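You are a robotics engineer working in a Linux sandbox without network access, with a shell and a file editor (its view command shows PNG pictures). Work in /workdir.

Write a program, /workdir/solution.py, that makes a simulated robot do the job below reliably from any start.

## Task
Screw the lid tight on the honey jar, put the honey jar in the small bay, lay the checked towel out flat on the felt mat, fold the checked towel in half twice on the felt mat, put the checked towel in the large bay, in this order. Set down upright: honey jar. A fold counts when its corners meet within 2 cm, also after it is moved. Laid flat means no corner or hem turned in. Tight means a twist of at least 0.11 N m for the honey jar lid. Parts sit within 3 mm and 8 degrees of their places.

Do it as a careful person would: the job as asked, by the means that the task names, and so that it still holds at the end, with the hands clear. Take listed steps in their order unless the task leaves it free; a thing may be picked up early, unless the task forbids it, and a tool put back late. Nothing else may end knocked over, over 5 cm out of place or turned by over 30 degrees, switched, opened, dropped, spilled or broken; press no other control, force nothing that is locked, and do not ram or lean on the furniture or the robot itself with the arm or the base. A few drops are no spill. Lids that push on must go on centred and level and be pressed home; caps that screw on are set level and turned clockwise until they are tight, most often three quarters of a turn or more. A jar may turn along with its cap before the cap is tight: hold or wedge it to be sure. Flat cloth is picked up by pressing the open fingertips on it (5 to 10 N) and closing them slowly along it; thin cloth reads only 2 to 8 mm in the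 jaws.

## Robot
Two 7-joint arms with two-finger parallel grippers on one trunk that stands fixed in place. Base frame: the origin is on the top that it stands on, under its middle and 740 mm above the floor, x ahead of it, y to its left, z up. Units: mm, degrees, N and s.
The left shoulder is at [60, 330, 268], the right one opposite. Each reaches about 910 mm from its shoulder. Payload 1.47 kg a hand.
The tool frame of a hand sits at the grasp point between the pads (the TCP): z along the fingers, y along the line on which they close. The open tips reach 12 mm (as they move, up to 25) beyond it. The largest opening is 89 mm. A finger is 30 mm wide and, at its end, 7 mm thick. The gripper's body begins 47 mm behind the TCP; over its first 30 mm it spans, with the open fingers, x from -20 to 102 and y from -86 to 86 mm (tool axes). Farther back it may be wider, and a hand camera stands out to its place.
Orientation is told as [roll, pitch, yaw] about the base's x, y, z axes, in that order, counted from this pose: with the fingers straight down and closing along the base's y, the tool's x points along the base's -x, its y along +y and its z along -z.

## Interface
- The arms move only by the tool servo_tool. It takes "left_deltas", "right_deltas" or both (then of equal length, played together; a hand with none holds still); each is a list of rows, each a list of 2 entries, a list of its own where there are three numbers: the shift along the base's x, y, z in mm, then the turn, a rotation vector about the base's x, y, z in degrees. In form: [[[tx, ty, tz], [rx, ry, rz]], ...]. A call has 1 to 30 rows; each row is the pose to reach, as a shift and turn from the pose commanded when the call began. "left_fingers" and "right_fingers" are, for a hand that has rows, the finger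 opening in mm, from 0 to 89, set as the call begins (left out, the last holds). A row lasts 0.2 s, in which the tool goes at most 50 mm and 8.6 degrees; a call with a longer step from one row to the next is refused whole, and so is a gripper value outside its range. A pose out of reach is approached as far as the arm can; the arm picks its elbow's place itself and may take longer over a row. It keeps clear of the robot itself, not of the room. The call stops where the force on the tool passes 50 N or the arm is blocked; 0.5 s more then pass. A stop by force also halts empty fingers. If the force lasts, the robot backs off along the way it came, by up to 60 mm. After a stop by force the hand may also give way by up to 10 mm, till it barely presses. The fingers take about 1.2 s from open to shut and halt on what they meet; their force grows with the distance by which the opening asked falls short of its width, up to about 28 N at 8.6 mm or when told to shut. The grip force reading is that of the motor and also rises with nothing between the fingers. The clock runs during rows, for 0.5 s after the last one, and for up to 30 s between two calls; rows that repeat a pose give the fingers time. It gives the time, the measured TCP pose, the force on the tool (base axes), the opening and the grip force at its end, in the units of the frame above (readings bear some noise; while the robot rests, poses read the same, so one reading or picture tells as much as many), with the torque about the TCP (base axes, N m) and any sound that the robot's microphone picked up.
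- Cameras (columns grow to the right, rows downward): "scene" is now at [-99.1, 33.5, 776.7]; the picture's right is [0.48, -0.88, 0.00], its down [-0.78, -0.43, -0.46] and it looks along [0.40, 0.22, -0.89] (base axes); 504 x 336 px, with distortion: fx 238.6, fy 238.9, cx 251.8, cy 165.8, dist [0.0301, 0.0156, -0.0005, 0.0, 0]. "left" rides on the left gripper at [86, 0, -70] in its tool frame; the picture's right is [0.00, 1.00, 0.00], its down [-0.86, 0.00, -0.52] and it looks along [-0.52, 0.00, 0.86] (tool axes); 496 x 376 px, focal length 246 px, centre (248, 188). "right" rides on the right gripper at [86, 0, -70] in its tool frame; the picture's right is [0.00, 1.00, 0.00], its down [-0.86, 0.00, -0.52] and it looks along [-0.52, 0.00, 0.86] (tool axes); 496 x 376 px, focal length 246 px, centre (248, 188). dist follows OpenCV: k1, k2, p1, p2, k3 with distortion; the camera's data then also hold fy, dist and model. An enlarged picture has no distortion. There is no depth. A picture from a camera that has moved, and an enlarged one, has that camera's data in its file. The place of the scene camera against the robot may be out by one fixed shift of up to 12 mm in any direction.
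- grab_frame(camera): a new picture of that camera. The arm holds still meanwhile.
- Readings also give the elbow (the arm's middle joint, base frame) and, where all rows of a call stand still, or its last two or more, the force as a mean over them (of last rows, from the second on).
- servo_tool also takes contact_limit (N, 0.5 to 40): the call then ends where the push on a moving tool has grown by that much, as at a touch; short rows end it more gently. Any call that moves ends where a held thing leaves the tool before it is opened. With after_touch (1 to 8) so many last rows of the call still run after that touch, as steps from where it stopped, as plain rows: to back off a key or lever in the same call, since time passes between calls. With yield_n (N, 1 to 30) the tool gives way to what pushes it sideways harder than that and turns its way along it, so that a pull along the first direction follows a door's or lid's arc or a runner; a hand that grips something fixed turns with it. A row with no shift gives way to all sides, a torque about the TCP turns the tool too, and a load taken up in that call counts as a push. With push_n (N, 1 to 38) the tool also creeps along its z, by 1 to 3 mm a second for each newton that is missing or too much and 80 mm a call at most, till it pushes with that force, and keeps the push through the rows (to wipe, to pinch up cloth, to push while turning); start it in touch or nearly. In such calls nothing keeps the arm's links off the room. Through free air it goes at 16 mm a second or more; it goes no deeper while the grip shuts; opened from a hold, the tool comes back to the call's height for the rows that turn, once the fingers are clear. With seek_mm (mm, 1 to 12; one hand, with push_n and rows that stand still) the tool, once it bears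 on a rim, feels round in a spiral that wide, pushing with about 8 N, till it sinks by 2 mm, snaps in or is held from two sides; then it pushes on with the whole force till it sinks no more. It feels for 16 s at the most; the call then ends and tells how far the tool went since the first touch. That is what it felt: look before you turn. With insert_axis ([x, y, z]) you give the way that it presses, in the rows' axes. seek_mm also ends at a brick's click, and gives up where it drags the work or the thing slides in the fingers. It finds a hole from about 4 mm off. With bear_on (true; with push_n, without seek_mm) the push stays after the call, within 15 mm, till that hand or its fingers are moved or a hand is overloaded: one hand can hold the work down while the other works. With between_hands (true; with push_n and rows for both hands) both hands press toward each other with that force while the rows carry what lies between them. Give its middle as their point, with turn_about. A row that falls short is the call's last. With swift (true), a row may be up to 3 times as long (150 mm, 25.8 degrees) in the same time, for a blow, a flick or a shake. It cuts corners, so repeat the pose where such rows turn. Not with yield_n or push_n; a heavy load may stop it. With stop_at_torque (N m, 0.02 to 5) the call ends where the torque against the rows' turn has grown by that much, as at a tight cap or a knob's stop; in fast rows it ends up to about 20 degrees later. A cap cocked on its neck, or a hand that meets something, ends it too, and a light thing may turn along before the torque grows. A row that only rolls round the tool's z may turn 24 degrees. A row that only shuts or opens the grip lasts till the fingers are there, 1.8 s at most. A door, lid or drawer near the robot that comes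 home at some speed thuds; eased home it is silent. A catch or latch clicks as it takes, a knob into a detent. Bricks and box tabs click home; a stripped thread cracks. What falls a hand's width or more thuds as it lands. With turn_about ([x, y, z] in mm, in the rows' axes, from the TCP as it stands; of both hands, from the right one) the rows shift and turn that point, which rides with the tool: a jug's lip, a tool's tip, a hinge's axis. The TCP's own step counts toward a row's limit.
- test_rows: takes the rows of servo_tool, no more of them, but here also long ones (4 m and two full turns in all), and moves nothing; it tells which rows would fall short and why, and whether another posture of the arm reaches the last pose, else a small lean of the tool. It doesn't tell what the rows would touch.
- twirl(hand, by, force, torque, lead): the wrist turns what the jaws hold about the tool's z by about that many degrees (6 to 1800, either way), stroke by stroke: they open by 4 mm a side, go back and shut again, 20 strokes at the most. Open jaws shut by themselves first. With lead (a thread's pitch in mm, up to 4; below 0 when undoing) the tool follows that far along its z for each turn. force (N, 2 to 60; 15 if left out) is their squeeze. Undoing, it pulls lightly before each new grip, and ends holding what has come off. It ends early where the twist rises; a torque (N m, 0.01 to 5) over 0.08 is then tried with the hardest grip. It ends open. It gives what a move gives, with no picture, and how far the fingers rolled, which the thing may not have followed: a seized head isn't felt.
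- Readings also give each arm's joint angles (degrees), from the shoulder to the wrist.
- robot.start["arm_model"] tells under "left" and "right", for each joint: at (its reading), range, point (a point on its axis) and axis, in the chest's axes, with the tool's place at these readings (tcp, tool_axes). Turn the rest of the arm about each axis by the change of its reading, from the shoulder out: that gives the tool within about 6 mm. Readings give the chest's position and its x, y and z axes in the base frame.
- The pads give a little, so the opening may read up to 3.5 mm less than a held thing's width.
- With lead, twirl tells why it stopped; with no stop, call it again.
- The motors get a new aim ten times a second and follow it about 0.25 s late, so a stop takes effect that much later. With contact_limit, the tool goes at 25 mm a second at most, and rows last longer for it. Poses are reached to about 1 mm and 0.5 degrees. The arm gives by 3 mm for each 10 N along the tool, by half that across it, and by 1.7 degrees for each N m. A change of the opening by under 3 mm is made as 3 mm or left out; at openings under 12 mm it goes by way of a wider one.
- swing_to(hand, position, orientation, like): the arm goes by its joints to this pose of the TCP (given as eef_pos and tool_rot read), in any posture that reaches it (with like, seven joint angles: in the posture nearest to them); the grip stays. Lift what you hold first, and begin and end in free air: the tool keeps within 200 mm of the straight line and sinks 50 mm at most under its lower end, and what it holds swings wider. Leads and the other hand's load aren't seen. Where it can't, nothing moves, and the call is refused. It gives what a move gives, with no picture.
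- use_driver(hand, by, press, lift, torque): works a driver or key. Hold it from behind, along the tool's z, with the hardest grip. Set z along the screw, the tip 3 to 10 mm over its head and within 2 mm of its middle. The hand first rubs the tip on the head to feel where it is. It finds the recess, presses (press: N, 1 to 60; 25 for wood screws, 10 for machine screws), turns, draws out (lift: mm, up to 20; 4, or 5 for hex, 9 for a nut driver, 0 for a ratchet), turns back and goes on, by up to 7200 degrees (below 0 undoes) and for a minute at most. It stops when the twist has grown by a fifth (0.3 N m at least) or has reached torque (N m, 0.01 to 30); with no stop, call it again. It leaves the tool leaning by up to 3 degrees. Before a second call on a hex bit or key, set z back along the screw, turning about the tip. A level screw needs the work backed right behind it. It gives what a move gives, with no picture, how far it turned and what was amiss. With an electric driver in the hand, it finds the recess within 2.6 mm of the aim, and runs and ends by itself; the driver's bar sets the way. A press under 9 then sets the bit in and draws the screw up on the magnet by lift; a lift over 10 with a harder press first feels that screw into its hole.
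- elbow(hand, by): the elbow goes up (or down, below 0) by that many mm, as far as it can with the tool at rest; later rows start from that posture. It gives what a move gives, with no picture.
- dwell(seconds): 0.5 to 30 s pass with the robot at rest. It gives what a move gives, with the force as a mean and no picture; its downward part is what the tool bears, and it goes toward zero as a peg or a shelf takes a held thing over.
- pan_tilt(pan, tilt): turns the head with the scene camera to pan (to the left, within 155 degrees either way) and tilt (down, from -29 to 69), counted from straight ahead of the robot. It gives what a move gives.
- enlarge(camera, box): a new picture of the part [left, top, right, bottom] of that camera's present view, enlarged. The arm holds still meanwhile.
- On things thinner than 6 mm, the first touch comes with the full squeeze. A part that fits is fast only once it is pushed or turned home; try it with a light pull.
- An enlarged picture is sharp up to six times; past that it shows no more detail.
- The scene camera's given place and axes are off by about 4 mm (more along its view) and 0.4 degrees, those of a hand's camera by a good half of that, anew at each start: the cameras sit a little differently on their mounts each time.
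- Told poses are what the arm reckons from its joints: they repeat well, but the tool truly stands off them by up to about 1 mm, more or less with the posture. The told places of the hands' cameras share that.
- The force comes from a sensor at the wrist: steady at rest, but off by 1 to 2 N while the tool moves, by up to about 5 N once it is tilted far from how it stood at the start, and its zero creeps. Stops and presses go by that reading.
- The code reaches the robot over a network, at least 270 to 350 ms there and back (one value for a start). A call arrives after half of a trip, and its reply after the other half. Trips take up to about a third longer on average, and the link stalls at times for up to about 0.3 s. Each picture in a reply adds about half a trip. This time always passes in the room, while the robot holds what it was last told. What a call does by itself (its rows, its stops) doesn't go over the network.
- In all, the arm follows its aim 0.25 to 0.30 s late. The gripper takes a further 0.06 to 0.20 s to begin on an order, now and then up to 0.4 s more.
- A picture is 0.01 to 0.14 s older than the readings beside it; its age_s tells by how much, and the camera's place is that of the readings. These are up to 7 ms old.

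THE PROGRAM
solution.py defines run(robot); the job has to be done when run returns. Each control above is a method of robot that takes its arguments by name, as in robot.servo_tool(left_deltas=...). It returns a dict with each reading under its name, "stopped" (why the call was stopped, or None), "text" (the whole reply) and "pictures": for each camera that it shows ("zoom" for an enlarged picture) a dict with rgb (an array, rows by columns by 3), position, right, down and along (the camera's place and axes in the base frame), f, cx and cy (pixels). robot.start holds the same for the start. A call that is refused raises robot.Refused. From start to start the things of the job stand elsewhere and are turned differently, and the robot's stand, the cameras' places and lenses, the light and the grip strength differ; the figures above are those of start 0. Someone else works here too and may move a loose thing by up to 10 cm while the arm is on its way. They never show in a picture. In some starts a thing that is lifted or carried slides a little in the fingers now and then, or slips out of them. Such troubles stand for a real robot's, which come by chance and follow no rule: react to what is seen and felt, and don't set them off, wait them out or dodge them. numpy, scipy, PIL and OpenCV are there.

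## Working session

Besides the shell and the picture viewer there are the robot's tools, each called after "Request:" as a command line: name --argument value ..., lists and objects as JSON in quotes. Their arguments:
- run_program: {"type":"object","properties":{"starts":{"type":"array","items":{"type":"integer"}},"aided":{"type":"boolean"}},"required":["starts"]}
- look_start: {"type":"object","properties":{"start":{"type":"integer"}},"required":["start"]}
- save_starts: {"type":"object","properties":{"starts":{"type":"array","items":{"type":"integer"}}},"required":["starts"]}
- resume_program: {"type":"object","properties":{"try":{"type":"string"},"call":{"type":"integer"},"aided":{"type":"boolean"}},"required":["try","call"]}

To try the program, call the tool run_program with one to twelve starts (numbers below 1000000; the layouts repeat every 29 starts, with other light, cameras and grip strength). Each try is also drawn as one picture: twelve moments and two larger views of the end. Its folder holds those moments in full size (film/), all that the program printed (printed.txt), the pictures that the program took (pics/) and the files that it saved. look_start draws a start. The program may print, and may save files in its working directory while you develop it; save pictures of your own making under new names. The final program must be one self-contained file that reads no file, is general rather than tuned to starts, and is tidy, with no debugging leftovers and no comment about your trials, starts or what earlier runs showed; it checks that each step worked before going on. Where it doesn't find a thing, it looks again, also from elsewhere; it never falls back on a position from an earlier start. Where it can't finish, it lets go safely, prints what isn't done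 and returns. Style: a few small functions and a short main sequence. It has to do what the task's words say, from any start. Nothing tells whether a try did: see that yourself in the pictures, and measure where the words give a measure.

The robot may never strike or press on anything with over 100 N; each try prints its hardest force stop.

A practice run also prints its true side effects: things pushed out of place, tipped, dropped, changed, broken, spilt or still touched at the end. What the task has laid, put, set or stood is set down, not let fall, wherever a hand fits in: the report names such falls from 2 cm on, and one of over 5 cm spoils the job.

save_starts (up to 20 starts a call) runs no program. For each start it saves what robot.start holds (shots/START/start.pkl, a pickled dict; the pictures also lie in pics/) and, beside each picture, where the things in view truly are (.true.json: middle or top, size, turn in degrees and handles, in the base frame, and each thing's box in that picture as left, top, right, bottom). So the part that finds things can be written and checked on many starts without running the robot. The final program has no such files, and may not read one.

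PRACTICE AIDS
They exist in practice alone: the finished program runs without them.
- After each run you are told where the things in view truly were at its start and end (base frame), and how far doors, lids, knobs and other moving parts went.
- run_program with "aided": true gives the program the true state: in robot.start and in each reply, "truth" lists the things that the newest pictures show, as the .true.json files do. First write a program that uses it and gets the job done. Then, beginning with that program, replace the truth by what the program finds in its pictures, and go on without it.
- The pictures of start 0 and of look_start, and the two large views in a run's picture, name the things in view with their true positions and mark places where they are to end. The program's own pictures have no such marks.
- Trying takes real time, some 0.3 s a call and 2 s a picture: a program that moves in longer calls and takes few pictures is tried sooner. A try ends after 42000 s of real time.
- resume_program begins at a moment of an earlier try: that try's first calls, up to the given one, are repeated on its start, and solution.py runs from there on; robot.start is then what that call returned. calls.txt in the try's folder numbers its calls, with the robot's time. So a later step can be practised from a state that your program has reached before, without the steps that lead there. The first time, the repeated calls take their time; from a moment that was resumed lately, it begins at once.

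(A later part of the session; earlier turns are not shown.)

```bash
cd /workdir; cat src/b_vision.py src/c_moves.py
```

```text
# ---------------------------------------------------------------- seeing

def colour_cast(rgb):
    """How much too warm the picture is, judged by its coolest parts: the table and the mat."""
    pixels = cv2.blur(np.float32(rgb), (5, 5))[::3, ::3]
    pixels = pixels[pixels[..., 1] > 60] + 8
    return np.percentile(np.log(pixels[:, 0] / pixels[:, 1]), 10) + 0.22 if len(pixels) else 0.0


class View:
    """A picture redrawn as a map of one level: rows along x, columns along y."""

    def __init__(self, picture, centre, half, z, step=1.0):
        self.step, self.origin = step, np.asarray(centre[:2], float) - half
        self.z, self.camera = z, np.asarray(picture["position"])
        rows, columns = np.mgrid[:int(2 * half / step), :int(2 * half / step)]
        self.xy = self.origin + step * np.stack([rows, columns], -1)
        ray = np.dstack([self.xy, np.full(rows.shape, z)]) - picture["position"]
        depth = np.maximum(ray @ picture["along"], 1)
        u = np.float32(ray @ picture["right"] / depth * picture["f"] + picture["cx"] - 0.5)
        v = np.float32(ray @ picture["down"] / depth * picture["f"] + picture["cy"] - 0.5)
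        clear = np.full(picture["rgb"].shape[:2], 255, np.uint8)
        for finger in picture["fingers"]:
            cv2.fillPoly(clear, [finger], 0)
        self.seen = cv2.remap(clear, u, v, cv2.INTER_LINEAR) == 255
        self.rgb = cv2.remap(np.float32(picture["rgb"]), u, v, cv2.INTER_LINEAR, borderMode=cv2.BORDER_REPLICATE)
        logs = np.log(cv2.GaussianBlur(self.rgb, (0, 0), 1.0 / step) + 8)
        cast = colour_cast(picture["rgb"])
        self.red = logs[..., 0] - logs[..., 1] - cast
        self.blue = logs[..., 2] - logs[..., 1] + 0.6 * cast

    def outline(self, mask):
        """The points round the largest patch of the mask, or None."""
        contours, _ = cv2.findContours(np.uint8(mask), cv2.RETR_EXTERNAL, cv2.CHAIN_APPROX_NONE)
        if not contours:
            return None
        return self.origin + self.step * max(contours, key=cv2.contourArea)[:, 0, ::-1]

    def opened(self, mask, size):
        """The mask without what is narrower than the size."""
        brush = np.ones((round(size / self.step) | 1,) * 2, np.uint8)
        return cv2.morphologyEx(np.uint8(mask), cv2.MORPH_OPEN, brush) > 0

    def within(self, polygon):
        mask = np.zeros(self.seen.shape, np.uint8)
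        cv2.fillConvexPoly(mask, np.int32(np.round((polygon - self.origin) / self.step))[:, ::-1], 1)
        return mask > 0

    def sight(self, height):
        """Where the camera's lines of sight to the map pass that height."""
        return self.xy + (self.camera[:2] - self.xy) * (height - self.z) / (self.camera[2] - self.z)

    def behind(self, columns):
        """What is seen through upright columns, each given by its middle, radius, bottom and top."""
        mask = np.zeros(self.seen.shape, bool)
        for centre, size, bottom, top in columns:
            low, high = self.sight(bottom), self.sight(min(top, self.camera[2] - 1))
            share = ((centre - low) * (high - low)).sum(-1) / np.maximum(((high - low) ** 2).sum(-1), 1e-6)
            mask |= np.linalg.norm(low + np.clip(share, 0, 1)[..., None] * (high - low) - centre, axis=-1) < size
        return mask

    def mean_round(self, layer, size):
        brush = cv2.getStructuringElement(cv2.MORPH_ELLIPSE, (round(size / self.step) | 1,) * 2)
        return cv2.filter2D(np.float32(layer), -1, brush / brush.sum())


class Box:
    """A rectangle on the table, its first axis pointing away from the robot, its second to the left."""

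    def __init__(self, points):
        corners = cv2.boxPoints(cv2.minAreaRect(np.float32(points))).astype(float)
        ahead = max(np.roll(corners, 1, 0) - corners, key=lambda side: unit(side)[0])
        self.axes = np.array([unit(ahead), direction(heading(ahead) + 90)])
        self.centre = corners.mean(0)
        self.size = np.ptp(corners @ self.axes.T, axis=0)

    def at(self, ahead, left):
        return self.centre + np.array([ahead, left]) @ self.axes

    def local(self, points):
        return (np.asarray(points)[..., :2] - self.centre) @ self.axes.T

    def measures(self, size, slack):
        return np.abs(np.sort(self.size) - np.sort(size)).max() < slack


def lid_match(picture, near, half, z):
    """How well a gold circle of the lid's size shows at this height, and the middle of its top."""
    view = View(picture, near, half + 35, z, 0.5 if half < 150 else 1.0)
    smooth = cv2.GaussianBlur(view.rgb, (0, 0), 0.6 / view.step)
    dx, dy = np.gradient(smooth, view.step, axis=(0, 1))
    edge = ((dx + 1j * dy) ** 2).sum(-1) / ((dx**2 + dy**2).sum(-1) + 60)
    span = np.arange(-30, 30.1, view.step)
    spoke = span[:, None] + 1j * span
    ring = np.exp(-0.5 * ((np.abs(spoke) - LID_WIDTH / 2) / 0.6) ** 2)
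    ring = ring / ring.sum() * np.exp(2j * np.angle(spoke))
    roundness = cv2.filter2D(edge.real, -1, ring.real) + cv2.filter2D(edge.imag, -1, ring.imag)
    roundness *= view.mean_round((view.red > -0.1) & (view.red < 0.3), 40) > 0.75
    best = np.unravel_index(roundness.argmax(), roundness.shape)
    return roundness[best], np.append(view.xy[best], z)


def find_lid(picture, near, half, levels=(LID_HEIGHT, LID_ON_JAR)):
    """The middle of the lid's top, at the level where it shows best, or None."""
    score, top = max((lid_match(picture, near, half, z) for z in levels), key=lambda match: match[0] - match[1][2] / 900)
    return top if score > 0.62 else None


def find_jar(picture, near, half, lid=None):
    """Roughly the middle of the standing jar, open or closed, or None. A lid elsewhere is left out."""
    filled, crowded = [], []
    for z in (6, 22, 38, 54):
        view = View(picture, near, half + 60, z, 1.0 if half < 150 else 2.0)
        warm = np.clip((view.red + 0.17) / 0.16, 0, 1) * (view.seen & ~view.behind(PEDESTALS + lid_column(lid)))
        filled.append(view.mean_round(warm * table_area(view), 48))
        crowded.append(view.mean_round(np.maximum(warm, ~view.seen), 110))
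    score = np.min(filled, 0) * (np.mean(crowded, 0) < 0.55)
    best = np.unravel_index(score.argmax(), score.shape)
    summit = (score > score[best] - 0.08) & (np.linalg.norm(view.xy - view.xy[best], axis=-1) < 25)
    return view.xy[summit].mean(0) if score[best] > 0.6 else None


def find_honey(picture, near, lid):
    """The middle of the honey that shows through the jar's mouth, or None."""
    view = View(picture, near, 50, HONEY_LEVEL, 0.5)
    amber = np.where(view.seen & (view.red > 0.15) & ~view.behind(lid_column(lid)), view.red - view.blue, 0)
    core = view.mean_round(amber, 16)
    close = np.linalg.norm(view.xy - view.xy[np.unravel_index(core.argmax(), core.shape)], axis=-1) < 28
    patch = view.opened(close & (amber > 0.72 * core.max()), 5)
    return view.xy[patch].mean(0) if core.max() > 1.0 and 400 < patch.sum() * view.step**2 < 1700 else None


def lid_column(top):
    return [] if top is None else [(top[:2], LID_WIDTH / 2 + 7, top[2] - LID_HEIGHT - 4, top[2] + 4)]


def table_area(view):
    """Where the table and the mat lie, with all that is on them."""
    bare = view.opened(view.seen & (view.red < -0.08) & (view.rgb[..., 1] > 50), 12)
    _, labels, stats, _ = cv2.connectedComponentsWithStats(np.uint8(bare))
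    wide = bare & (stats[labels, cv2.CC_STAT_AREA] * view.step**2 > 4000)
    return view.within(cv2.convexHull(np.float32(view.xy[wide]))[:, 0]) if wide.any() else wide


def find_mat(picture):
    view = View(picture, picture["position"], 750, MAT_TOP, 1.5)
    outline = view.outline(view.opened(view.seen & (view.red < -0.08) & (view.blue < -0.07), 10))
    mat = None if outline is None else Box(outline)
    return mat if mat and mat.measures(MAT_SIZE, 25) else None


def find_tray(picture):
    """The tray's rim, with its first axis pointing to the end that has the small bay."""
    view = View(picture, picture["position"], 500, TRAY_HEIGHT)
    outline = view.outline(view.opened(view.seen & table_area(view) & (view.red > 0) & (view.blue < -0.2), 9))
    tray = None if outline is None else Box(outline)
    if not tray or not tray.measures(TRAY_SIZE, 14):
        return None
    if tray.size[1] > tray.size[0]:
        tray.axes = np.array([tray.axes[1], -tray.axes[0]])
    along, across = np.moveaxis(tray.local(view.xy), -1, 0)
    ridges = np.abs(np.dstack(np.gradient(cv2.GaussianBlur(view.rgb[..., 1], (0, 0), 2))) @ tray.axes[0])
    ends = [ridges[(np.abs(along - end * TRAY_DIVIDER) < 20) & (np.abs(across) < 80)].mean() for end in (1, -1)]
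    tray.axes *= np.sign(ends[0] - ends[1])
    return tray


def find_towel(picture, tray, near, half, z=MAT_TOP):
    """The towel's outline on the table, or None."""
    view = View(picture, near, half, z, 1.0 if half < 250 else 1.5)
    cloth = view.seen & table_area(view) & (view.red > -0.06) & ~view.behind(PEDESTALS)
    for height in (0, TRAY_HEIGHT / 2, TRAY_HEIGHT):
        cloth &= (np.abs(tray.local(view.sight(height))) > np.array(TRAY_SIZE) / 2 + 10).any(-1)
    _, labels = cv2.connectedComponents(np.uint8(view.opened(cloth, 3)))
    striped = np.bincount(labels[cloth & (view.red > 0.3)], minlength=labels.max() + 1) * view.step**2 > 150
    return view.outline(striped[labels] & (labels > 0))


def sides_from(outline, toward, start, end):
    """The outline's furthest point that way, and its stretches between these distances from it."""
    ring = np.roll(outline, -np.argmax(outline @ toward), axis=0)
    sides = []
    for way in (ring, ring[::-1]):
        gone = np.maximum.accumulate(np.linalg.norm(way - ring[0], axis=1))
        sides.append(way[(gone >= min(start, gone[-1] / 2)) & (gone <= end)])
    return ring[0], sides


def tip_of(outline, toward):
    """The outline's furthest point that way, and the directions of the two sides that leave it."""
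    tip, sides = sides_from(outline, toward, 20, 60)
    return tip, [unit(side[-1] - tip) for side in sides]


def corner_of(outline, toward):
    """Where the two sides at the outline's furthest point that way meet, and how much cloth is missing there."""
    tip, sides = sides_from(outline, toward, 50, 110)
    normals = np.array([across(unit(side[-1] - side[0])) for side in sides])
    if abs(np.linalg.det(normals)) < 0.7:
        return tip, 100.0
    corner = np.linalg.solve(normals, [normal @ side.mean(0) for normal, side in zip(normals, sides)])
    return corner, np.linalg.norm(outline - corner, axis=1).min()


def upper_flap(picture, outline):
    """Of the two flaps of a towel laid down by its diagonal: the hand on the upper one's side, and its tip."""
    flaps = {hand: tip_of(outline, np.array([1, 0.5 * SIDE[hand]])) for hand in HANDS}
    left, right = flaps["left"][0], flaps["right"][0]
    between = outline[(outline[:, 1] < left[1]) & (outline[:, 1] > right[1]) & (outline[:, 0] > min(left[0], right[0]) - 120)]
    if left[1] - right[1] < 80 or not len(between):
        return ("left" if left[1] + right[1] > 0 else "right"), max(left, right, key=lambda tip: tip[0])
    view = View(picture, between[between[:, 0].argmin()] - [48, 0], 32, MAT_TOP)
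    slope = np.dstack(np.gradient(view.red))
    strength = np.linalg.norm(slope, axis=-1) + 1e-9
    # Where the flaps overlap, the stripes run along the hems of the upper one.
    agreement = lambda hand: sum((strength**2 * np.exp(-(slope @ side / strength / 0.2) ** 2)).sum() for side in flaps[hand][1])
    hand = max(HANDS, key=agreement)
    print("flaps", left, right, [round(agreement(h), 1) for h in HANDS])
    return hand, flaps[hand][0]
# ---------------------------------------------------------------- getting about

CLEAR_HEIGHT = 140


def withdraw(rig, hand):
    """Draw the hand back along its fingers until it is above the things on the table."""
    pose = rig.pose(hand)
    back = -tool_axes(pose)[:, 2]
    if pose[2] < CLEAR_HEIGHT - 10:
        rig.go(hand, pose + np.append(back * (CLEAR_HEIGHT - pose[2]) / max(back[2], 0.7), [0, 0, 0]))


def travel(rig, hand, pose):
    """Bring the empty hand, wide open, to a pose above the table."""
    withdraw(rig, hand)
    gap = pose - rig.pose(hand)
    if np.linalg.norm(gap[:3]) < 200 and np.linalg.norm(gap[3:]) < 50:
        rig.go(hand, pose, fingers=OPEN)
        return
    rig.swing(hand, pose)
    if rig.width(hand) < OPEN - 2:
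        rig.grip([hand], OPEN)


def park(rig, hand):
    point = [340, 580 * SIDE[hand], 250]
    if np.linalg.norm(rig.pose(hand)[:3] - point) > 20:
        travel(rig, hand, reach(hand, point, bearing(hand, point) + 180))


def look(rig, hand, xy, z, yaw=None):
    travel(rig, hand, reach(hand, [*xy[:2], z], bearing(hand, xy) + 180 if yaw is None else yaw))
    return rig.picture(hand)


def search(rig, hand, name, finder, viewpoints):
    """Look from one viewpoint after another until the finder sees the thing."""
    for x, y, z, yaw in viewpoints:
        found = finder(look(rig, hand, (x, y), z, yaw))
        if found is not None:
            return found
    raise Trouble(f"the {name} was not found")


def lower(rig, hand, pose, force):
    """Go gently to the pose or to the first touch, and tell the height reached."""
    rig.go(hand, pose, contact_limit=force, may_stop=True)
    return rig.pose(hand)[2]


def survey(rig):
    """Find the mat and the tray."""
    park(rig, "right")
    mat = search(rig, "left", "felt mat", find_mat,
                 [(440, 160, 430, 180), (400, 60, 430, 180), (460, 260, 430, 180), (330, 0, 430, 130)])
    return mat, locate_tray(rig, mat.at(10, 425))


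def locate_tray(rig, near):
    shifts = [(120, 0, 400, 180), (160, -60, 430, 180), (60, 60, 400, 230), (100, -150, 430, 150)]
    return search(rig, "left", "tray", find_tray, np.add(shifts, [*near, 0, 0]))
```

```bash
cd /workdir; cat src/e_cloth.py src/f_towel.py src/g_main.py
```

```text
# ---------------------------------------------------------------- handling cloth

PINCH_OPENING, PINCH_FORCE, PAD_INSET = 44, 7, 12
LAYER = 1.5
LANE = 320
AHEAD, LEFTWARD = np.eye(2)
VARIANT = {}


def see_towel(rig, mat, tray):
    """The outline of the whole towel, seen from high above the mat."""
    park(rig, "right")
    shifts = [(140, -40, 410, 180), (150, -200, 430, 170), (60, 60, 410, 200)]
    finder = lambda picture: find_towel(picture, tray, mat.at(0, -100), 550)
    return search(rig, "left", "towel", finder, np.add(shifts, [*mat.centre, 0, 0]))


def see_tip(rig, hand, tray, near, toward):
    """Hover by the towel's furthest point that way until it is seen close to the hand; give the outline there."""
    for _ in range(5):
        spot = near + direction(bearing(hand, near)) * max(30, 290 - radius(hand, near))
        outline = find_towel(look(rig, hand, spot, 220), tray, near, 190)
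        tip = near - 110 * unit(toward) if outline is None else tip_of(outline, toward)[0]
        if np.linalg.norm(tip - near) < 75:
            return outline
        near = tip
    raise Trouble("no corner of the towel was found")


def holding(hand, point, yaw, pinched=None, axis=None):
    """A pose with the finger ends at the point, turned to the yaw as far as the wrist allows."""
    yaw = np.clip(yaw, bearing(hand, point) + 15, bearing(hand, point) + 345)
    return tips_at(reach(hand, np.add(point, [0, 0, FINGER_REACH]), yaw, axis), point[:2], point[2], pinched)


def pinching(hand, xy, closing, about=None):
    """The pose in which both finger ends lie on cloth at this place and close that way."""
    yaw = yaw_along(across(closing), bearing(hand, xy) + 180 if about is None else about)
    return holding(hand, [*xy, MAT_TOP + LAYER], yaw, axis=closing)


def tips(rig, hand):
    pose = rig.pose(hand)
    return pose[:3] + tip_offset(pose, rig.pinched[hand])


def span_of(rig):
    return np.linalg.norm(tips(rig, "left") - tips(rig, "right"))


def press(rig, hand, low, opening, force):
    """Come down from above with this opening and bear on the cloth."""
    if np.linalg.norm(low[:2] - rig.pose(hand)[:2]) > 200:
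        travel(rig, hand, placed(low, z=CLEAR_HEIGHT))
    rig.go(hand, placed(low, z=low[2] + 75), fingers=opening)
    rig.go(hand, low, step=30)
    rig.grip([hand], opening, rows=3, push_n=force)


def rise(rig, hands, by, **options):
    return rig.move({hand: [rig.pose(hand) + [0, 0, by, 0, 0, 0]] for hand in hands}, step=25, **options)


def pinch(rig, hand, low, opening=PINCH_OPENING, layers=1):
    """Press the open fingertips on the cloth and close them; tell whether it then hangs on."""
    press(rig, hand, low, opening, PINCH_FORCE)
    rig.grip([hand], 0, rows=2, push_n=PINCH_FORCE)
    rise(rig, [hand], 14, may_stop=True)
    rig.pinched[hand] = touching_point(low)
    if rig.width(hand) < 1.3 * layers:
        release(rig, [hand])
    return hand in rig.pinched


def release(rig, hands, opening=PINCH_OPENING):
    rig.grip(hands, opening, rows=3)
    rise(rig, hands, 45)
    for hand in hands:
        rig.pinched.pop(hand, None)


def pinch_tip(rig, hand, tray, near, toward, ridge):
    """Take hold of the towel's furthest point that way.

    The fingers close along one of its sides, since cloth that is pushed on the bias
    shears instead of buckling; a narrow tip is taken across.
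    """
    for attempt in range(4):
        near, sides = tip_of(see_tip(rig, hand, tray, near, toward), toward)
        opening = PINCH_OPENING + 6 * attempt
        closing, other = sorted(sides, key=lambda side: abs(side @ ridge))
        spot = near + closing * (opening / 2 + 9) + across(closing) * np.sign(across(closing) @ other) * PAD_INSET
        if closing @ other > 0.55 and attempt % 2 == 0:
            closing, spot = across(unit(closing + other)), near + 30 * unit(closing + other)
        if pinch(rig, hand, pinching(hand, spot, closing), opening):
            return
    raise Trouble("the towel's corner could not be pinched")


def check_pinches(rig):
    for hand in rig.pinched:
        if rig.width(hand) < 0.7:
            raise Trouble(f"the towel slipped from the {hand} hand")


def carry(rig, ways, turn=0, **options):
    """Take the finger ends of each hand through its points, turning the hands meanwhile."""
    poses = {}
    for hand, points in ways.items():
        corners = np.array([tips(rig, hand), *points], float)
        shares = np.linspace(0, 1, 3 * len(points) + 1)[1:]
        path = np.stack([np.interp(shares, np.linspace(0, 1, len(corners)), column) for column in corners.T], -1)
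        yaw = rig.pose(hand)[5]
        poses[hand] = [holding(hand, point, yaw + turn * share, rig.pinched[hand]) for point, share in zip(path, shares)]
    rig.move(poses, **options)
    check_pinches(rig)


def carry_edge(rig, middles, span, **options):
    """Carry the cloth with the hands side by side, the point between them passing through the middles."""
    turn = 90 - heading(tips(rig, "left") - tips(rig, "right"))
    ways = {hand: [np.add(middle, [0, SIDE[hand] * span / 2, 0]) for middle in middles] for hand in HANDS}
    carry(rig, ways, turn, **options)


def hang_between(rig, middle, most):
    """Lift the cloth with both hands and draw them apart until it is taut; tell how far apart they got."""
    carry_edge(rig, [middle], min(span_of(rig), most) - 12)
    more = np.array([0, (most - span_of(rig)) / 2, 0, 0, 0, 0])
    rig.move({hand: [rig.pose(hand) + SIDE[hand] * more] for hand in HANDS}, contact_limit=2.5, may_stop=True)
    check_pinches(rig)
    print("span", span_of(rig))
    return span_of(rig)


def drop_end(rig, hand):
    carry(rig, {hand: [[*tips(rig, hand)[:2], 25]]})
    release(rig, [hand])
# ---------------------------------------------------------------- spreading the towel

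DIAGONAL_SPAN, LONG_EDGE_SPAN = 455, 350


def table_edge(mat):
    return mat.at(MAT_SIZE[0] / 2 + 30, 0)[0]


def towel_place(mat):
    """The middle of the flat towel's near edge: far out and to the right, clear of the left arm's foot."""
    ahead, left = mat.at(MAT_SIZE[0] / 2 - TOWEL_SIZE[0] - 10, (TOWEL_SIZE[1] - MAT_SIZE[1]) / 2 + 10)
    return np.array([max(ahead, 132), left])


def take_heap(rig, mat, tray):
    """Pinch the towel where it juts out most, and tell with which hand."""
    outline = see_towel(rig, mat, tray)
    middle = outline.mean(0)
    hand = "left" if middle[1] > -60 else "right"
    park(rig, OTHER[hand])
    handy = np.array([radius(hand, point) > 250 and point[0] < table_edge(mat) - 15 for point in outline])
    point = outline[np.argmax(np.linalg.norm(outline - middle, axis=1) * handy)]
    pinch_tip(rig, hand, tray, point, unit(point - middle), across(direction(bearing(hand, point))))
    return hand


def take_tail(rig, hand, tray):
    """Let the towel hang from one hand, draw it out along the table, and pinch its tail with the other."""
    side, top = SIDE[hand], np.array([LANE, -150 * SIDE[hand], 560])
    turn = bearing(hand, top) + 180 + 45 * side - rig.pose(hand)[5]
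    carry(rig, {hand: [[LANE, tips(rig, hand)[1] * 0.5, 330], top]}, turn, rest=4)
    carry(rig, {hand: [[LANE, 230 * side, 270], [LANE, 490 * side, 150]]})
    pinch_tip(rig, OTHER[hand], tray, np.array([LANE, 70.0 * side]), -side * LEFTWARD, LEFTWARD)


def hold_diagonal(rig, mat, tray):
    """End with two opposite corners in the hands: the tail of a freely hanging cloth is a corner."""
    hand = take_heap(rig, mat, tray)
    for _ in range(6):
        take_tail(rig, hand, tray)
        if span_of(rig) > 330 and hang_between(rig, [LANE + 40, 0, 320], DIAGONAL_SPAN + 15) > DIAGONAL_SPAN:
            return
        if tips(rig, OTHER[hand])[2] < 100:
            carry_edge(rig, [[LANE + 40, 0, 320]], span_of(rig) - 12)
        release(rig, [hand])
        park(rig, hand)
        hand = OTHER[hand]
    raise Trouble("the towel did not come untangled")


def hold_long_edge(rig, mat, tray):
    """Lay the towel down by its diagonal, so that both other corners show, and swap to the upper one."""
    span, line = span_of(rig), table_edge(mat) - 250
    carry_edge(rig, [[line + 300, 0, 320], [line + 300, 0, 130]], span)
    carry_edge(rig, [[line, 0, 80]], span, step=30)
    picture = rig.overview()
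    outline = find_towel(picture, tray, (line + 150, 0), 180)
    if outline is None:
        raise Trouble("the towel's flaps were not seen")
    hand, tip = upper_flap(picture, outline)
    drop_end(rig, hand)
    pinch_tip(rig, hand, tray, tip, np.array([1, 0.4 * SIDE[hand]]), unit(tip - tips(rig, OTHER[hand])[:2]))


def lay_outward(rig, mat):
    """Draw the towel, held by a long edge, out over the table until that edge hangs over the far side."""
    near, y = towel_place(mat)
    span = hang_between(rig, [LANE, y, 310], TOWEL_SIZE[1] - 10) - 4
    if span < LONG_EDGE_SPAN:
        raise Trouble("the hands do not hold a long edge")
    carry_edge(rig, [[215, y, 300]], span, rest=2)
    carry_edge(rig, [[345, y, 180], [table_edge(mat) + 45, y, 40]], span, step=30)
    release(rig, HANDS)


def see_near_corners(rig, mat, tray):
    """The corners of the towel's near edge, and whether both lie out flat."""
    corners, missing = {}, []
    for hand in HANDS:
        near, toward = [table_edge(mat) - 215, towel_place(mat)[1] + SIDE[hand] * TOWEL_SIZE[1] / 2], SIDE[hand] * LEFTWARD - AHEAD
        corners[hand], gap = corner_of(see_tip(rig, hand, tray, np.array(near), toward), toward)
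        missing.append(gap)
    print("near", corners, missing)
    return corners, max(missing) < 8 and abs(np.linalg.norm(corners["left"] - corners["right"]) - TOWEL_SIZE[1]) < 25


def draw_in(rig, mat, corners):
    """Press on the near corners and slide the towel in over the table's edge, which combs out the far ones."""
    ways = {}
    for hand in HANDS:
        inset = PAD_INSET * (AHEAD - SIDE[hand] * LEFTWARD)
        start = corners[hand] + inset
        end = towel_place(mat) + SIDE[hand] * (TOWEL_SIZE[1] / 2 + 2) * LEFTWARD + inset
        yaw = bearing(hand, end) + 180
        low = holding(hand, [*start, MAT_TOP + LAYER], yaw, np.array([0, 0, FINGER_REACH]))
        press(rig, hand, low, 0, 5)
        ways[hand] = [holding(hand, [*xy, MAT_TOP], yaw, np.array([0, 0, FINGER_REACH])) for xy in np.linspace(start, end, 5)[1:]]
    rig.move(ways, step=12, push_n=5)
    rise(rig, HANDS, 45)


def flat_corners(outline):
    """The towel's corners by (far or near, left or right), and whether it lies flat."""
    found = {(ahead, left): corner_of(outline, np.array([ahead, left])) for ahead in (1, -1) for left in (1, -1)}
    share = cv2.contourArea(np.float32(outline)) / np.prod(TOWEL_SIZE)
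    print("flat", round(share, 3), found)
    return {key: corner for key, (corner, _) in found.items()}, share > 0.95 and max(gap for _, gap in found.values()) < 10


def spread(rig, mat, tray):
    """Lay the towel out flat on the mat, and tell where its corners are."""
    hold_diagonal(rig, mat, tray)
    hold_long_edge(rig, mat, tray)
    for _ in range(4):
        lay_outward(rig, mat)
        edge, smooth = see_near_corners(rig, mat, tray)
        ahead = -1
        if smooth:
            draw_in(rig, mat, edge)
            corners, flat = flat_corners(see_towel(rig, mat, tray))
            if flat:
                return corners
            edge, ahead = {hand: corners[1, SIDE[hand]] for hand in HANDS}, 1
        for hand in HANDS:
            pinch_tip(rig, hand, tray, edge[hand], np.array([0.6 * ahead, SIDE[hand]]), LEFTWARD)
    raise Trouble("the towel does not lie flat")


# ---------------------------------------------------------------- folding and stowing it

def side_middle(rig, hand, tray, near, outward, height, yaw):
    """The middle of the towel's side that faces outward, and that side's direction."""
    outline = find_towel(look(rig, hand, near, height, yaw), tray, near, 1.3 * height + 40)
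    if outline is None:
        raise Trouble("the towel was not where it had been")
    ends = [corner_of(outline, 0.6 * outward + way * across(outward))[0] for way in (1, -1)]
    along = unit(ends[0] - ends[1])
    middle = outline[(np.abs((outline - sum(ends) / 2) @ along) < 25) & ((outline - sum(ends) / 2) @ outward > -45)]
    if not len(middle):
        raise Trouble("the towel's side is not straight")
    print("side", ends)
    return sum(ends) / 2 + across(along) * np.median((middle - sum(ends) / 2) @ across(along)), along, outline


def check_size(rig, mat, tray, size, name):
    outline = see_towel(rig, mat, tray)
    box = Box(outline)
    print(name, box.centre, box.size, cv2.contourArea(np.float32(outline)) / box.size.prod())
    if not box.measures(size, 45):
        raise Trouble(f"the {name} fold is not even")
    return box


def fold_lengthwise(rig, mat, tray, corners):
    """Lift the towel by the middles of its short sides, so that the halves hang together, and lay it down again."""
    for hand in HANDS:
        outward, yaw = SIDE[hand] * LEFTWARD, 180 + 90 * SIDE[hand]
        middle = (corners[1, SIDE[hand]] + corners[-1, SIDE[hand]]) / 2
        middle, along, _ = side_middle(rig, hand, tray, middle, outward, 160, yaw)
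        spot = middle - PAD_INSET * outward + VARIANT.get("stagger", 0) / 2 * AHEAD
        if not pinch(rig, hand, pinching(hand, spot, along, yaw)):
            raise Trouble("the towel's side could not be pinched")
    x, y, _ = (tips(rig, "left") + tips(rig, "right")) / 2
    span = hang_between(rig, [x, y, 180], span_of(rig) + 8) - 3
    edge = table_edge(mat)
    carry_edge(rig, [[edge + 45, y, 180], [edge + 45, y, 50]], span)
    carry_edge(rig, [[edge - 120, y, 30], [edge - 185, y, MAT_TOP + 5]], span, step=25)
    release(rig, HANDS, 30)
    return check_size(rig, mat, tray, (TOWEL_SIZE[0] / 2, TOWEL_SIZE[1]), "first")


def leaning(xy, lean, yaw=180):
    """A pose whose lower finger corners touch the cloth at this place, with the wrist leaning that far ahead."""
    pose = np.array([0, 0, 0, 0, lean, yaw], float)
    corner = np.array([np.sign(lean) * FINGER_HALF_WIDTH, 0, FINGER_REACH])
    return tips_at(pose, xy, MAT_TOP + LAYER, corner)


def shift_pair(rig, middles, turn=0, **options):
    """Move both hands as one, the point between their finger ends passing through the middles."""
    centre = (tips(rig, "left") + tips(rig, "right")) / 2
    ways = {hand: [] for hand in HANDS}
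    for hand in HANDS:
        pose = rig.pose(hand)
        for count, middle in enumerate(middles, 1):
            angle = turn * count / len(middles)
            spin = Rotation.from_euler("z", angle, degrees=True)
            ways[hand].append(np.array([*(middle + spin.apply(pose[:3] - centre)), *spin.apply([*pose[3:5], 0])[:2], pose[5] + angle]))
    rig.move(ways, **options)
    check_pinches(rig)


def fold_across(rig, mat, tray, strip):
    """Lift the strip by its middle and lay it down doubled.

    A pinch takes only the layer that it touches, so the upper hem is first pushed back from the lower one.
    """
    hem, _, outline = side_middle(rig, "left", tray, strip.at(strip.size[0] / 2 - 20, 0), AHEAD, 230, 180)
    lean = 17
    if VARIANT.get("peel"):
        press(rig, "left", leaning(hem - 18 * AHEAD, lean), PINCH_OPENING, 4)
        rig.go("left", rig.pose("left") - [VARIANT["peel"], 0, 0, 0, 0, 0], step=5, push_n=4)
        rise(rig, ["left"], 45)
        hem, _, outline = side_middle(rig, "left", tray, hem - 20 * AHEAD, AHEAD, 230, 180)
    crease = np.array([outline[np.abs(outline[:, 1] - hem[1]) < 25, 0].min(), hem[1]])
    if not pinch(rig, "left", leaning(hem - 5 * AHEAD, lean)):
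        raise Trouble("the strip's hem could not be pinched")
    low = leaning(crease + 4 * AHEAD, -lean)
    travel(rig, "right", low + [-60, -120, 120, 0, 0, 0])
    rig.go("right", low + [-25, 0, 75, 0, 0, 0], fingers=PINCH_OPENING)
    if not pinch(rig, "right", low):
        raise Trouble("the strip's crease could not be pinched")
    x, y, _ = (tips(rig, "left") + tips(rig, "right")) / 2
    shift_pair(rig, [[x, y, 245]], step=30)
    rig.call("grab_frame", camera="scene")
    edge = table_edge(mat)
    if VARIANT.get("comb"):
        y = min(y, 110)
        shift_pair(rig, np.linspace([x, y, 245], [edge + 45, y, 245], 5)[1:], 90)
        shift_pair(rig, [[edge + 45, y, 60], [edge - 190, y, 35], [edge - 255, y, MAT_TOP + 8]], step=25)
    else:
        shift_pair(rig, [[x, y + 70, 235]], rest=2)
        shift_pair(rig, [[x, y - 60, 140], [x, y - 170, 40], [x, y - 200, MAT_TOP + 8]], step=25)
    release(rig, HANDS, 30)
    rig.go("right", rig.pose("right") + [-30, -120, 70, 0, 0, 0])
    return check_size(rig, mat, tray, np.divide(TOWEL_SIZE, 2), "second")


def scooping(edge, outward, opening, tilt):
    """The pose with one finger on the mat just outside the edge, and the other a little higher over the cloth."""
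    yaw = yaw_along(across(outward), bearing("left", edge) + 180)
    pose = np.array([0, 0, 0, *(tilt * across(outward)), yaw])
    pose = tips_at(pose, edge + (5 - opening / 2) * outward, MAT_TOP + (opening / 2 + 7) * np.sin(np.radians(tilt)))
    return pose


def stow_towel(rig, tray, packet):
    """Scoop up the folded towel by its open end and lay it in the large bay."""
    outward = packet.axes[0] if VARIANT.get("comb") else packet.axes[1]
    length = packet.size.max()
    yaw = yaw_along(outward, 225)
    for opening, tilt in VARIANT.get("scoops", [(70, 7)]):
        end, along, _ = side_middle(rig, "left", tray, packet.centre + outward * (length / 2 - 20), outward, 160, yaw)
        if pinch(rig, "left", scooping(end, outward, opening, tilt), opening, layers=3.5):
            break
    else:
        raise Trouble("the folded towel could not be picked up whole")
    carry(rig, {"left": [[*(packet.centre + outward * 40), 110], [*(packet.centre - outward * 40), length + 45]]}, step=25)
    rig.call("grab_frame", camera="scene")
    turn = heading(tray.axes[0]) - heading(outward)
    carry(rig, {"left": [[*tray.at(LARGE_BAY + 60, -80), length + 45], [*tray.at(LARGE_BAY - 110, 0), length + 30]]}, turn, step=30, rest=3)
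    carry(rig, {"left": [[*tray.at(LARGE_BAY - 115, 0), length - 35], [*tray.at(LARGE_BAY, 0), 115],
                         [*tray.at(LARGE_BAY + 70, 0), 45], [*tray.at(LARGE_BAY + 85, 0), TRAY_FLOOR + 8]]}, step=20)
    release(rig, ["left"])
    look(rig, "left", tray.at(LARGE_BAY + 60, 0), 260, 180)
# ---------------------------------------------------------------- the job

def let_go(rig):
    """Put down whatever the hands hold, and raise them."""
    for hand in list(rig.taken):
        if holds_jar(rig, hand):
            withdraw(rig, hand)
            start, here = rig.taken[hand], rig.pose(hand)
            rig.go(hand, placed(here, z=165), placed(start, [400, (here[1] + start[1]) / 2], 165), placed(start, z=165))
            set_down(rig, hand, "jar", start)
    rig.taken.clear()
    for hand in [hand for hand in rig.pinched if rig.width(hand) < 0.7]:
        release(rig, [hand])
        park(rig, hand)
    if len(rig.pinched) == 2:
        carry_edge(rig, [[LANE, 60, 300], [LANE, 60, 60]], max(span_of(rig) - 40, 130))
    for hand in rig.pinched if len(rig.pinched) == 1 else []:
        park(rig, OTHER[hand])
        carry(rig, {hand: [[*tips(rig, hand)[:2], 330], [LANE, 60, 450], [LANE, 60, 60]]})
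    if rig.pinched:
        release(rig, list(rig.pinched))
    for hand in HANDS:
        open_up(rig, hand)


def keep_trying(rig, tries, step, *args):
    """Do a step; after trouble let go and begin it anew."""
    for left in reversed(range(tries)):
        try:
            return step(rig, *args)
        except Trouble as trouble:
            print(f"{step.__name__}: {trouble}")
            let_go(rig)
            if not left:
                raise


def fold_and_stow(rig, mat, tray):
    strip = fold_lengthwise(rig, mat, tray, spread(rig, mat, tray))
    stow_towel(rig, tray, fold_across(rig, mat, tray, strip))
```

```bash
cd /workdir; cat src/d_jar.py; cat dev.py; cat tmp/exp3.py; cat solution.py | tail -30; cat tmp/queue.json; cat tmp/st.py; cat tmp/lg.sh
```

```text
# ---------------------------------------------------------------- the jar

LID_LOOSE, LID_TIGHT = 67.0, 64.0
TWIST_WANTED = 0.15
JAR_VIEWPOINTS = [(420, -230, 330, 190), (400, -360, 330, 150), (330, -80, 330, 220), (430, 0, 330, 180)]


def locate(rig, hand, name, finder, near=None, turn=180):
    """Find the thing, and hover over it until it is seen right under the hand."""
    for first in range(6):
        if near is None:
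            viewpoints = np.roll(JAR_VIEWPOINTS, -(first // 2), axis=0)
            near = search(rig, hand, name, lambda picture: finder(picture, (310, -200), 290), viewpoints)
        seen = finder(look(rig, hand, near, CLEAR_HEIGHT, bearing(hand, near) + turn), near, 110)
        if seen is not None and np.linalg.norm(seen[:2] - near[:2]) < 20:
            return seen
        near = seen
    raise Trouble(f"the {name} was not found from close by")


def lid_on_jar(picture, near, half):
    return find_lid(picture, near, half, [LID_ON_JAR])


def holds_jar(rig, hand):
    return 44 < rig.width(hand) < 56


def check_holds(rig, hand, name):
    if not holds_jar(rig, hand):
        raise Trouble(f"the {name} is not in the {hand} hand")


def grasp(rig, hand, name, xy, top, tips):
    """Take a round thing from above, with the finger ends at the given height."""
    pose = reach(hand, [*xy[:2], tips + FINGER_REACH], rig.pose(hand)[5])
    rig.go(hand, tips_at(pose, xy[:2], top + 12), fingers=72)
    low = tips_at(pose, xy[:2], tips)
    if lower(rig, hand, low, 6) > low[2] + 4:
        raise Trouble(f"the fingers landed on something at the {name}")
    rig.grip([hand], 0)
    check_holds(rig, hand, name)
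    rig.taken[hand] = rig.pose(hand)
    return rig.pose(hand)


def set_down(rig, hand, name, pose):
    """Lower the held thing to about this pose, and let go once it stands."""
    rig.go(hand, placed(pose, z=pose[2] + 18))
    check_holds(rig, hand, name)
    lower(rig, hand, placed(pose, z=pose[2] - 10), 2.5)
    open_up(rig, hand)


def open_up(rig, hand):
    rig.grip([hand], 70)
    rig.taken.pop(hand, None)
    withdraw(rig, hand)


def clear_spots(mat):
    """Places beside the mat that suit both arms, the best first."""
    edge = mat.at(0, -MAT_SIZE[1] / 2)[1]
    return [np.array([x, min(edge - 45, -130) - y]) for y in (0, 70, 140) for x in (350, 385, 315)]


def make_room(rig, mat, lid):
    """Find the open jar, and see that the hand can stand upright over it and get at the lid."""
    finder = lambda picture, near, half: find_jar(picture, near, half, lid)
    jar = locate(rig, "right", "jar", finder)
    if radius("right", jar) > 255 and np.linalg.norm(jar - lid[:2]) > 125:
        return jar
    spot = max(clear_spots(mat), key=lambda spot: min(np.linalg.norm(spot - lid[:2]), 140))
    start = grasp(rig, "right", "jar", jar, JAR_HEIGHT, 22)
    end = placed(start, start[:2] + spot - jar)
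    rig.go("right", placed(start, z=start[2] + 25), rest=1)
    rig.go("right", placed(end, z=end[2] + 25), step=30)
    set_down(rig, "right", "jar", end)
    return spot


def aim_lid(rig, held, lid, jar):
    """Carry the lid to the jar, and tell where the jar's mouth is."""
    for _ in range(4):
        shift = np.append(jar - lid[:2] - 25 * tool_axes(held)[:2, 0], 130)
        rig.go("right", held + np.append(shift, [0, 0, 0]))
        check_holds(rig, "right", "lid")
        picture, top = rig.picture("right"), lid + shift
        seen = find_jar(picture, jar, 130, top)
        if seen is None:
            break
        if np.linalg.norm(seen - jar) < 20:
            # The jaws centre the lid, so its seeming offset between them is the camera's error.
            sideways, in_hand = tool_axes(held)[:2, 1], find_lid(picture, top, 10, [top[2]])
            error = 0 if in_hand is None else (in_hand[:2] - rig.pose("right")[:2]) @ sideways
            mouth = find_honey(picture, seen, top)
            return (seen if mouth is None else mouth) - error * sideways
        jar = seen
    raise Trouble("the jar was not where it had been")


def seat_lid(rig, seat):
    """Lower the lid on the neck and feel for the place where it sinks; tell whether it did."""
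    rig.go("right", placed(seat, z=seat[2] + 18))
    if lower(rig, "right", placed(seat, z=seat[2] - 3), 2.5) > seat[2] + 2:
        rig.grip(["right"], 0, rows=3, push_n=6, seek_mm=7, insert_axis=[0, 0, -1])
    check_holds(rig, "right", "lid")
    return abs(rig.pose("right")[2] - seat[2] + 3) < 6


def put_lid_on(rig, mat):
    """Lay the lid on the jar, unless it is there already, and tell where the jar stands."""
    lid = locate(rig, "right", "lid", find_lid)
    if lid[2] == LID_ON_JAR:
        return lid[:2]
    jar = make_room(rig, mat, lid)
    lid = locate(rig, "right", "lid", lambda *view: find_lid(*view, [LID_HEIGHT]), lid)
    held = grasp(rig, "right", "lid", lid, LID_HEIGHT, 1.5)
    rig.go("right", placed(held, held[:2] + 30 * direction(bearing("right", held)), held[2] + 100))
    for _ in range(3):
        jar = aim_lid(rig, held, lid, jar)
        if seat_lid(rig, placed(held, held[:2] + jar - lid[:2], held[2] + LID_LOOSE - LID_HEIGHT)):
            open_up(rig, "right")
            return jar
        withdraw(rig, "right")
    raise Trouble("the lid did not sink on the neck")


def run_lid_down(rig, jar):
    """Turn the lid down its thread and lift the jar by it."""
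    lid = locate(rig, "right", "lid on the jar", lid_on_jar, jar, turn=335)
    empty = rig.read("right", "force")[2]
    grasp(rig, "right", "lid", lid, LID_LOOSE, LID_LOOSE - LID_HEIGHT + 1)
    rig.grip(["right"], 0, rows=2, push_n=4)
    for _ in range(2):
        rig.call("servo_tool", right_deltas=[[[0, 0, 0], [0, 0, -14 * row]] for row in range(1, 11)], push_n=4)
    standing = rig.taken["right"] = rig.pose("right") * [1, 1, 1, 0, 0, 1]
    rig.go("right", placed(standing, z=standing[2] + 10), rest=3)
    if empty - rig.read("right", "force")[2] < 1.1:
        raise Trouble("the lid did not take the thread")
    return standing


def twist(rig):
    rig.grip(["right"], 0, rows=4)
    return rig.read("right", "ft_torque")[2]


def turn_lid_tight(rig):
    """Turn the lid of the jar that the left hand holds until the wrist feels enough twist."""
    check_holds(rig, "left", "jar")
    slack = twist(rig)
    for _ in range(24):
        if rig.read("right", "joint angles")[6] > 152:
            rig.grip(["right"], 66)
            rig.go("right", rig.pose("right") + [0, 0, 0, 0, 0, 80])
            rig.grip(["right"], 0)
        rig.call("servo_tool", right_deltas=[[[0, 0, -0.03 * row], [0, 0, -3 * row]] for row in range(1, 7)],
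                 stop_at_torque=0.13)
        if abs(twist(rig) - slack) > TWIST_WANTED:
            return
    raise Trouble("the lid did not get tight")


def close_jar(rig, mat):
    """Screw the lid on with the right hand while the left holds the jar, and tell where it stands."""
    park(rig, "left")
    standing = run_lid_down(rig, put_lid_on(rig, mat))
    spot = clear_spots(mat)[0]
    rig.go("right", placed(standing, z=105), placed(standing, spot, 105), placed(standing, spot, 205), step=30)
    check_holds(rig, "right", "jar")
    side = np.array([*spot, 150, -89.8, 0, 270])
    beside = placed(side, spot + [0, 120], 210)
    rig.swing("left", beside, like=[35, 10, 0, 145, 115, 79, 23])
    side[5] = beside[5] = yaw_along([0, 1], rig.pose("left")[5])
    try:
        rig.go("left", placed(side, spot + [0, 60]), side, fingers=80)
        rig.grip(["left"], 0)
        turn_lid_tight(rig)
    finally:
        rig.grip(["left"], 80)
        rig.go("left", placed(side, spot + [0, 60]), beside)
    set_down(rig, "right", "jar", placed(rig.pose("right") * [1, 1, 1, 0, 0, 1], z=standing[2]))
    return spot


def stow_jar(rig, tray, jar):
    """Stand the closed jar in the small bay."""
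    park(rig, "right")
    tray = locate_tray(rig, tray.centre)
    bay = tray.at(SMALL_BAY, 0)
    lid = locate(rig, "left", "jar", lid_on_jar, jar)
    start = grasp(rig, "left", "jar", lid, LID_TIGHT, 24)
    end = np.array([*bay, start[2] + TRAY_FLOOR, *start[3:5], yaw_along(tray.axes[0], 180)])
    rig.go("left", placed(start, z=165), rest=1)
    rig.go("left", placed(end, [400, (lid[1] + bay[1]) / 2], 165), placed(end, z=165), rest=1)
    rig.go("left", placed(end, z=end[2] + TRAY_HEIGHT + 5))
    if lower(rig, "left", placed(end, z=end[2] + 18), 3) > end[2] + 22:
        raise Trouble("the jar met something above the bay")
    set_down(rig, "left", "jar", end)
    if find_lid(look(rig, "left", bay, CLEAR_HEIGHT + 20, end[5]), bay, 20, [LID_TIGHT + TRAY_FLOOR]) is None:
        raise Trouble("the jar is not seen standing in the small bay")
    return tray
"""development harness: builds the program from src/ and logs every call"""
import sys, glob, time, json, numpy as np, cv2, os
np.set_printoptions(precision=1,suppress=True,linewidth=200)
def build(files=None):
    files=files or sorted(glob.glob('/workdir/src/*.py'))
    return '\n\n'.join(open(f).read().strip('\n')+'\n' for f in files)
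def load():
    import types
    src=build();open('built.py','w').write(src)
    m=types.ModuleType('built');exec(compile(src,os.path.abspath('built.py'),'exec'),m.__dict__);return m
class Late(Exception):pass
class Spy:
    def __init__(s,robot,limit=1e9):
        s.limit=limit
        s.r=robot;s.start=robot.start;s.Refused=robot.Refused;s.f=open('log.txt','w');s.n=0;s.t0=time.time();s.truth={};s.last={}
        s.note(robot.start);s.s=dict(robot.start)
    def note(s,o):
        for t in o.get('truth',[]): s.truth[t['name']]=t
    def log(s,*a): print(*a,file=s.f,flush=True)
    def __getattr__(s,name):
        def f(**k):
            s.n+=1
            if time.time()-s.t0>s.limit:raise Late()
            fr=sys._getframe(1);who=[]
            while fr and len(who)<2:
                if fr.f_code.co_name not in('call','move','go','grip','swing','picture','f','<lambda>'):who.append(fr.f_code.co_name)
                fr=fr.f_back
            try:o=getattr(s.r,name)(**k)
            except s.Refused as e:
                s.log(s.n,name,who,'REFUSED',e,{a:b for a,b in k.items() if 'deltas' not in a});raise
            s.note(o);s.s.update(o)
            hs=[h for h in('left','right') if h+'_deltas' in k or k.get('hand')==h]
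            opt=' '.join(f'{a}={b}' for a,b in k.items() if a not in('left_deltas','right_deltas','position','orientation','like','hand'))
            s.log(f"#{s.n} t={s.s.get('time',0):.1f} r={time.time()-s.t0:.0f} {name} {'<'.join(who)} {opt}")
            if name!='test_rows':
              for h in hs:
                g=lambda n:np.array(o[h+'_'+n])
                s.log(f"      {h[0]} {g('eef_pos')} {g('tool_rot').round().astype(int)} F{g('force')} T{o[h+'_ft_torque']} w={o[h+'_gripper_width']}/{o[h+'_grasp_force']} el{g('elbow').round().astype(int)} j7={int(g('joint angles')[6])}")
            for l in o['text'].split('\n'):
                if not l.startswith(('time','left_','right_','chest','head pan','taken','left joints','right joints','stops so')) and 'f, cx' not in l and 'changed by as much' not in l: s.log('      !',l)
            for n,t in s.truth.items():
                if n=='checked towel': d=f"{np.array(t['own_corners']).astype(int).tolist()} open={t['lies_open']} top={t['top_z']:.0f}"
                else: d=f"{np.array(t.get('centre',t.get('top'))).astype(int).tolist()} yaw={t['yaw']:.0f} tilt={t.get('tilt')}"
                if s.last.get(n)!=d and n!='candle': s.log('      *',n,d)
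                s.last[n]=d
            for c,p in o.get('pictures',{}).items():
                os.makedirs('my',exist_ok=True)
                cv2.imwrite(f'my/{s.n:03d}_{c}.png',p['rgb'][...,::-1])
                json.dump({**{a:(b.tolist() if hasattr(b,'tolist') else b) for a,b in p.items() if a!='rgb'},'truth':s.truth,'who':who,'state':{a:b for a,b in s.s.items() if a.startswith(('left_','right_'))}},open(f'my/{s.n:03d}_{c}.json','w'))
            return o
        return f
import numpy as np,json
from scipy.spatial.transform import Rotation as R
X,Y=np.eye(2)
def boxes(M):
    def box(c,size):
        c=np.array(c[:2]);return M.Box([c+np.array(size)/2*[a,b] for a in(1,-1) for b in(1,-1)])
    return box([315,160],M.MAT_SIZE),box([325,585],M.TRAY_SIZE)
def short(w): return 13*(max(w-22,0)/67)**2
def d(x=0,y=0,z=0,rx=0,ry=0,rz=0):return np.array([x,y,z,rx,ry,rz],float)
def go(M,rig,spy):
    Q=json.load(open('/workdir/tmp/queue.json'));job=Q.pop(0);json.dump(Q,open('/workdir/tmp/queue.json','w'));M.print(job)
    mat,tray=boxes(M)
    def C():return np.array(spy.truth['checked towel']['own_corners'])
    def truth(tag=''):
        t=spy.truth['checked towel'];M.print(tag,C().astype(int).tolist(),t['lies_open'],t['top_z'],'w',rig.width('left'),rig.width('right'))
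    def lean_back(xy,lean,yaw=360):
        p=M.leaning(xy,-lean);p[5]=yaw;return p
    if job['kind']=='three':
        hem=np.array([512.,120]);crease=hem-162.5*X
        M.travel(rig,'left',M.holding('left',[*(hem+30*X),150],180))
        low=lean_back(hem-job['d']*X,job['lean'])
        M.travel(rig,'right',low+d(-60,-40,120))
        M.pinch(rig,'right',low);truth('top pinched');p0=rig.pose('right')
        rig.go('right',p0+d(-12,0,35),p0+d(-38,0,62),step=25);truth('top lifted');rig.picture('left')
        M.pinch(rig,'left',M.pinching('left',hem+(15-job['overlap'])*X,Y,180));truth('bottom pinched');rig.picture('left')
        rig.go('right',p0+d(-14,0,35),p0+d(-job['overlap']+3,0,4),step=20);truth('top back');rig.picture('left')
        rig.grip(['right'],36,rows=2);rig.go('right',rig.pose('right')+d(-30,0,45),may_stop=True);truth('top released');rig.picture('left')
        o=M.find_towel(rig.picture('right'),tray,crease,120,7)
        crease[0]=o[np.abs(o[:,1]-120)<20,0].min();M.print('crease',crease)
        low=lean_back(crease+6*X,12)
        M.pinch(rig,'right',low);truth('crease pinched')
        x,y,_=(M.tips(rig,'left')+M.tips(rig,'right'))/2
        M.shift_pair(rig,[[x,y,60]],step=30)
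        rig.go('right',rig.pose('right')-d(20),contact_limit=2,may_stop=True);truth('taut');M.print(M.tips(rig,'left'),M.tips(rig,'right'))
        x,y,_=(M.tips(rig,'left')+M.tips(rig,'right'))/2
        M.shift_pair(rig,[[x,y,240]],step=30);truth('hang');rig.picture('left');rig.picture('right')
        x-=25
        M.shift_pair(rig,[[x,y+100,235]],rest=2)
        M.shift_pair(rig,[[x,y-30,140],[x,y-140,40],[x,y-170,M.MAT_TOP+12]],step=25);truth('laid')
        rig.grip(M.HANDS,30,rows=3);M.rise(rig,M.HANDS,45,may_stop=True);M.rise(rig,M.HANDS,25,may_stop=True)
        rig.go('right',rig.pose('right')+d(-30,-120,70));M.look(rig,'left',(x+20,y-50),220,180);truth('end')
import sys,os,traceback,time;sys.path.insert(0,'/workdir');sys.path.insert(0,'/workdir/tmp')
import dev, numpy as np
def run(robot):
    M=dev.load();spy=dev.Spy(robot);rig=M.Rig(spy)
    M.print=lambda *a:(print(*a),spy.log('>>>',*a))
    print(time.strftime('%T'))
    import exp3
    try:exp3.go(M,rig,spy)
    except M.Trouble as t:M.print('TROUBLE',t,[f.name for f in traceback.extract_tb(t.__traceback__)][1:])
    print(time.strftime('%T'))
[]# st.py run pattern : truth of the towel at pictures taken by functions matching pattern
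import sys,glob,json,re,numpy as np
run,pat=sys.argv[1:3]
for d in sorted(glob.glob(f'/workdir/runs/{run}_start*'),key=lambda d:int(d.split('start')[-1])):
    lines=open(d+'/log.txt').read().split('\n');last='';n=''
    for l in lines:
        if l.startswith('#'):n=l.split()[0]
        if 'checked towel' in l and l.strip().startswith('*'):last=l.split('checked towel')[1]
        if l.startswith('>>>') and re.search(pat,l):
            c=np.array(json.loads(last.split(' open')[0]));D=[int(np.linalg.norm(c[i]-c[j])) for i,j in((0,1),(1,2),(2,3),(3,0))]
            print(d.split('start')[-1],n,l.split()[1],last.replace(', ',','),D)
#!/bin/bash
# lg.sh run start from to : compact log
awk -v a=$3 -v b=$4 '/^#/{n=substr($1,2)+0} n>=a&&n<=b' /workdir/runs/$1_start$2/log.txt | grep -v "bay\|felt mat\|gift tray\|candle" | sed -E 's/ el\[[^]]*\]//; s/ T\[[^]]*\]//; s/ r=[0-9]+//; s/servo_tool //; s/checked towel //; s/; the commanded.*//; s/_fingers//g; s/, /,/g' | tr -s ' ' | tr '\n' ' ' | sed 's/#/\n#/g'; echo
```

```bash
cd /workdir; ls runs | tail -30; ls runs/029_start3; cat runs/029_start3/printed.txt | tail -30; nproc; free -g
```

```text
017_start18
017_start2
017_start4
017_start7
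017_start9
018_start16
018_start2
018_start22
019_start10
019_start12
019_start13
019_start16
019_start2
019_start22
019_start23
019_start3
019_start5
019_start6
019_start7
019_start8
020_start2
021_start2
022_start2
023_start3
024_start3
025_start3
026_start3
027_start3
028_start3
029_start3
built.py
calls.txt
film
film.png
log.txt
my
pics
printed.txt
solution.py
13:58:11
{'kind': 'three', 'd': 60, 'lean': 28, 'overlap': 9}
top pinched [[524, 322, 6], [522, -82, 5], [521, -86, 4], [518, 331, 6]] 0.47 52.0 w 88.7 4.0
top lifted [[533, 285, 5], [531, -50, 5], [531, -54, 4], [528, 295, 5]] 0.43 113.0 w 88.7 4.0
bottom pinched [[533, 285, 5], [531, -50, 5], [531, -53, 4], [528, 295, 5]] 0.43 112.0 w 43.7 4.0
top back [[534, 288, 5], [531, -52, 5], [531, -56, 4], [528, 297, 5]] 0.43 54.0 w 43.7 4.0
top released [[534, 288, 5], [531, -52, 5], [531, -56, 4], [528, 297, 5]] 0.44 49.0 w 43.7 36.0
Traceback (most recent call last):
  File "solution.py", line 8, in run
    try:exp3.go(M,rig,spy)
        ~~~~~~~^^^^^^^^^^^
  File "/workdir/tmp/exp3.py", line 29, in go
    crease[0]=o[np.abs(o[:,1]-120)<20,0].min();M.print('crease',crease)
                       ~^^^^^
TypeError: 'NoneType' object is not subscriptable
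2
               total        used        free      shared  buff/cache   available
Mem:               3           0           3           0           0           3
Swap:              0           0           0
```

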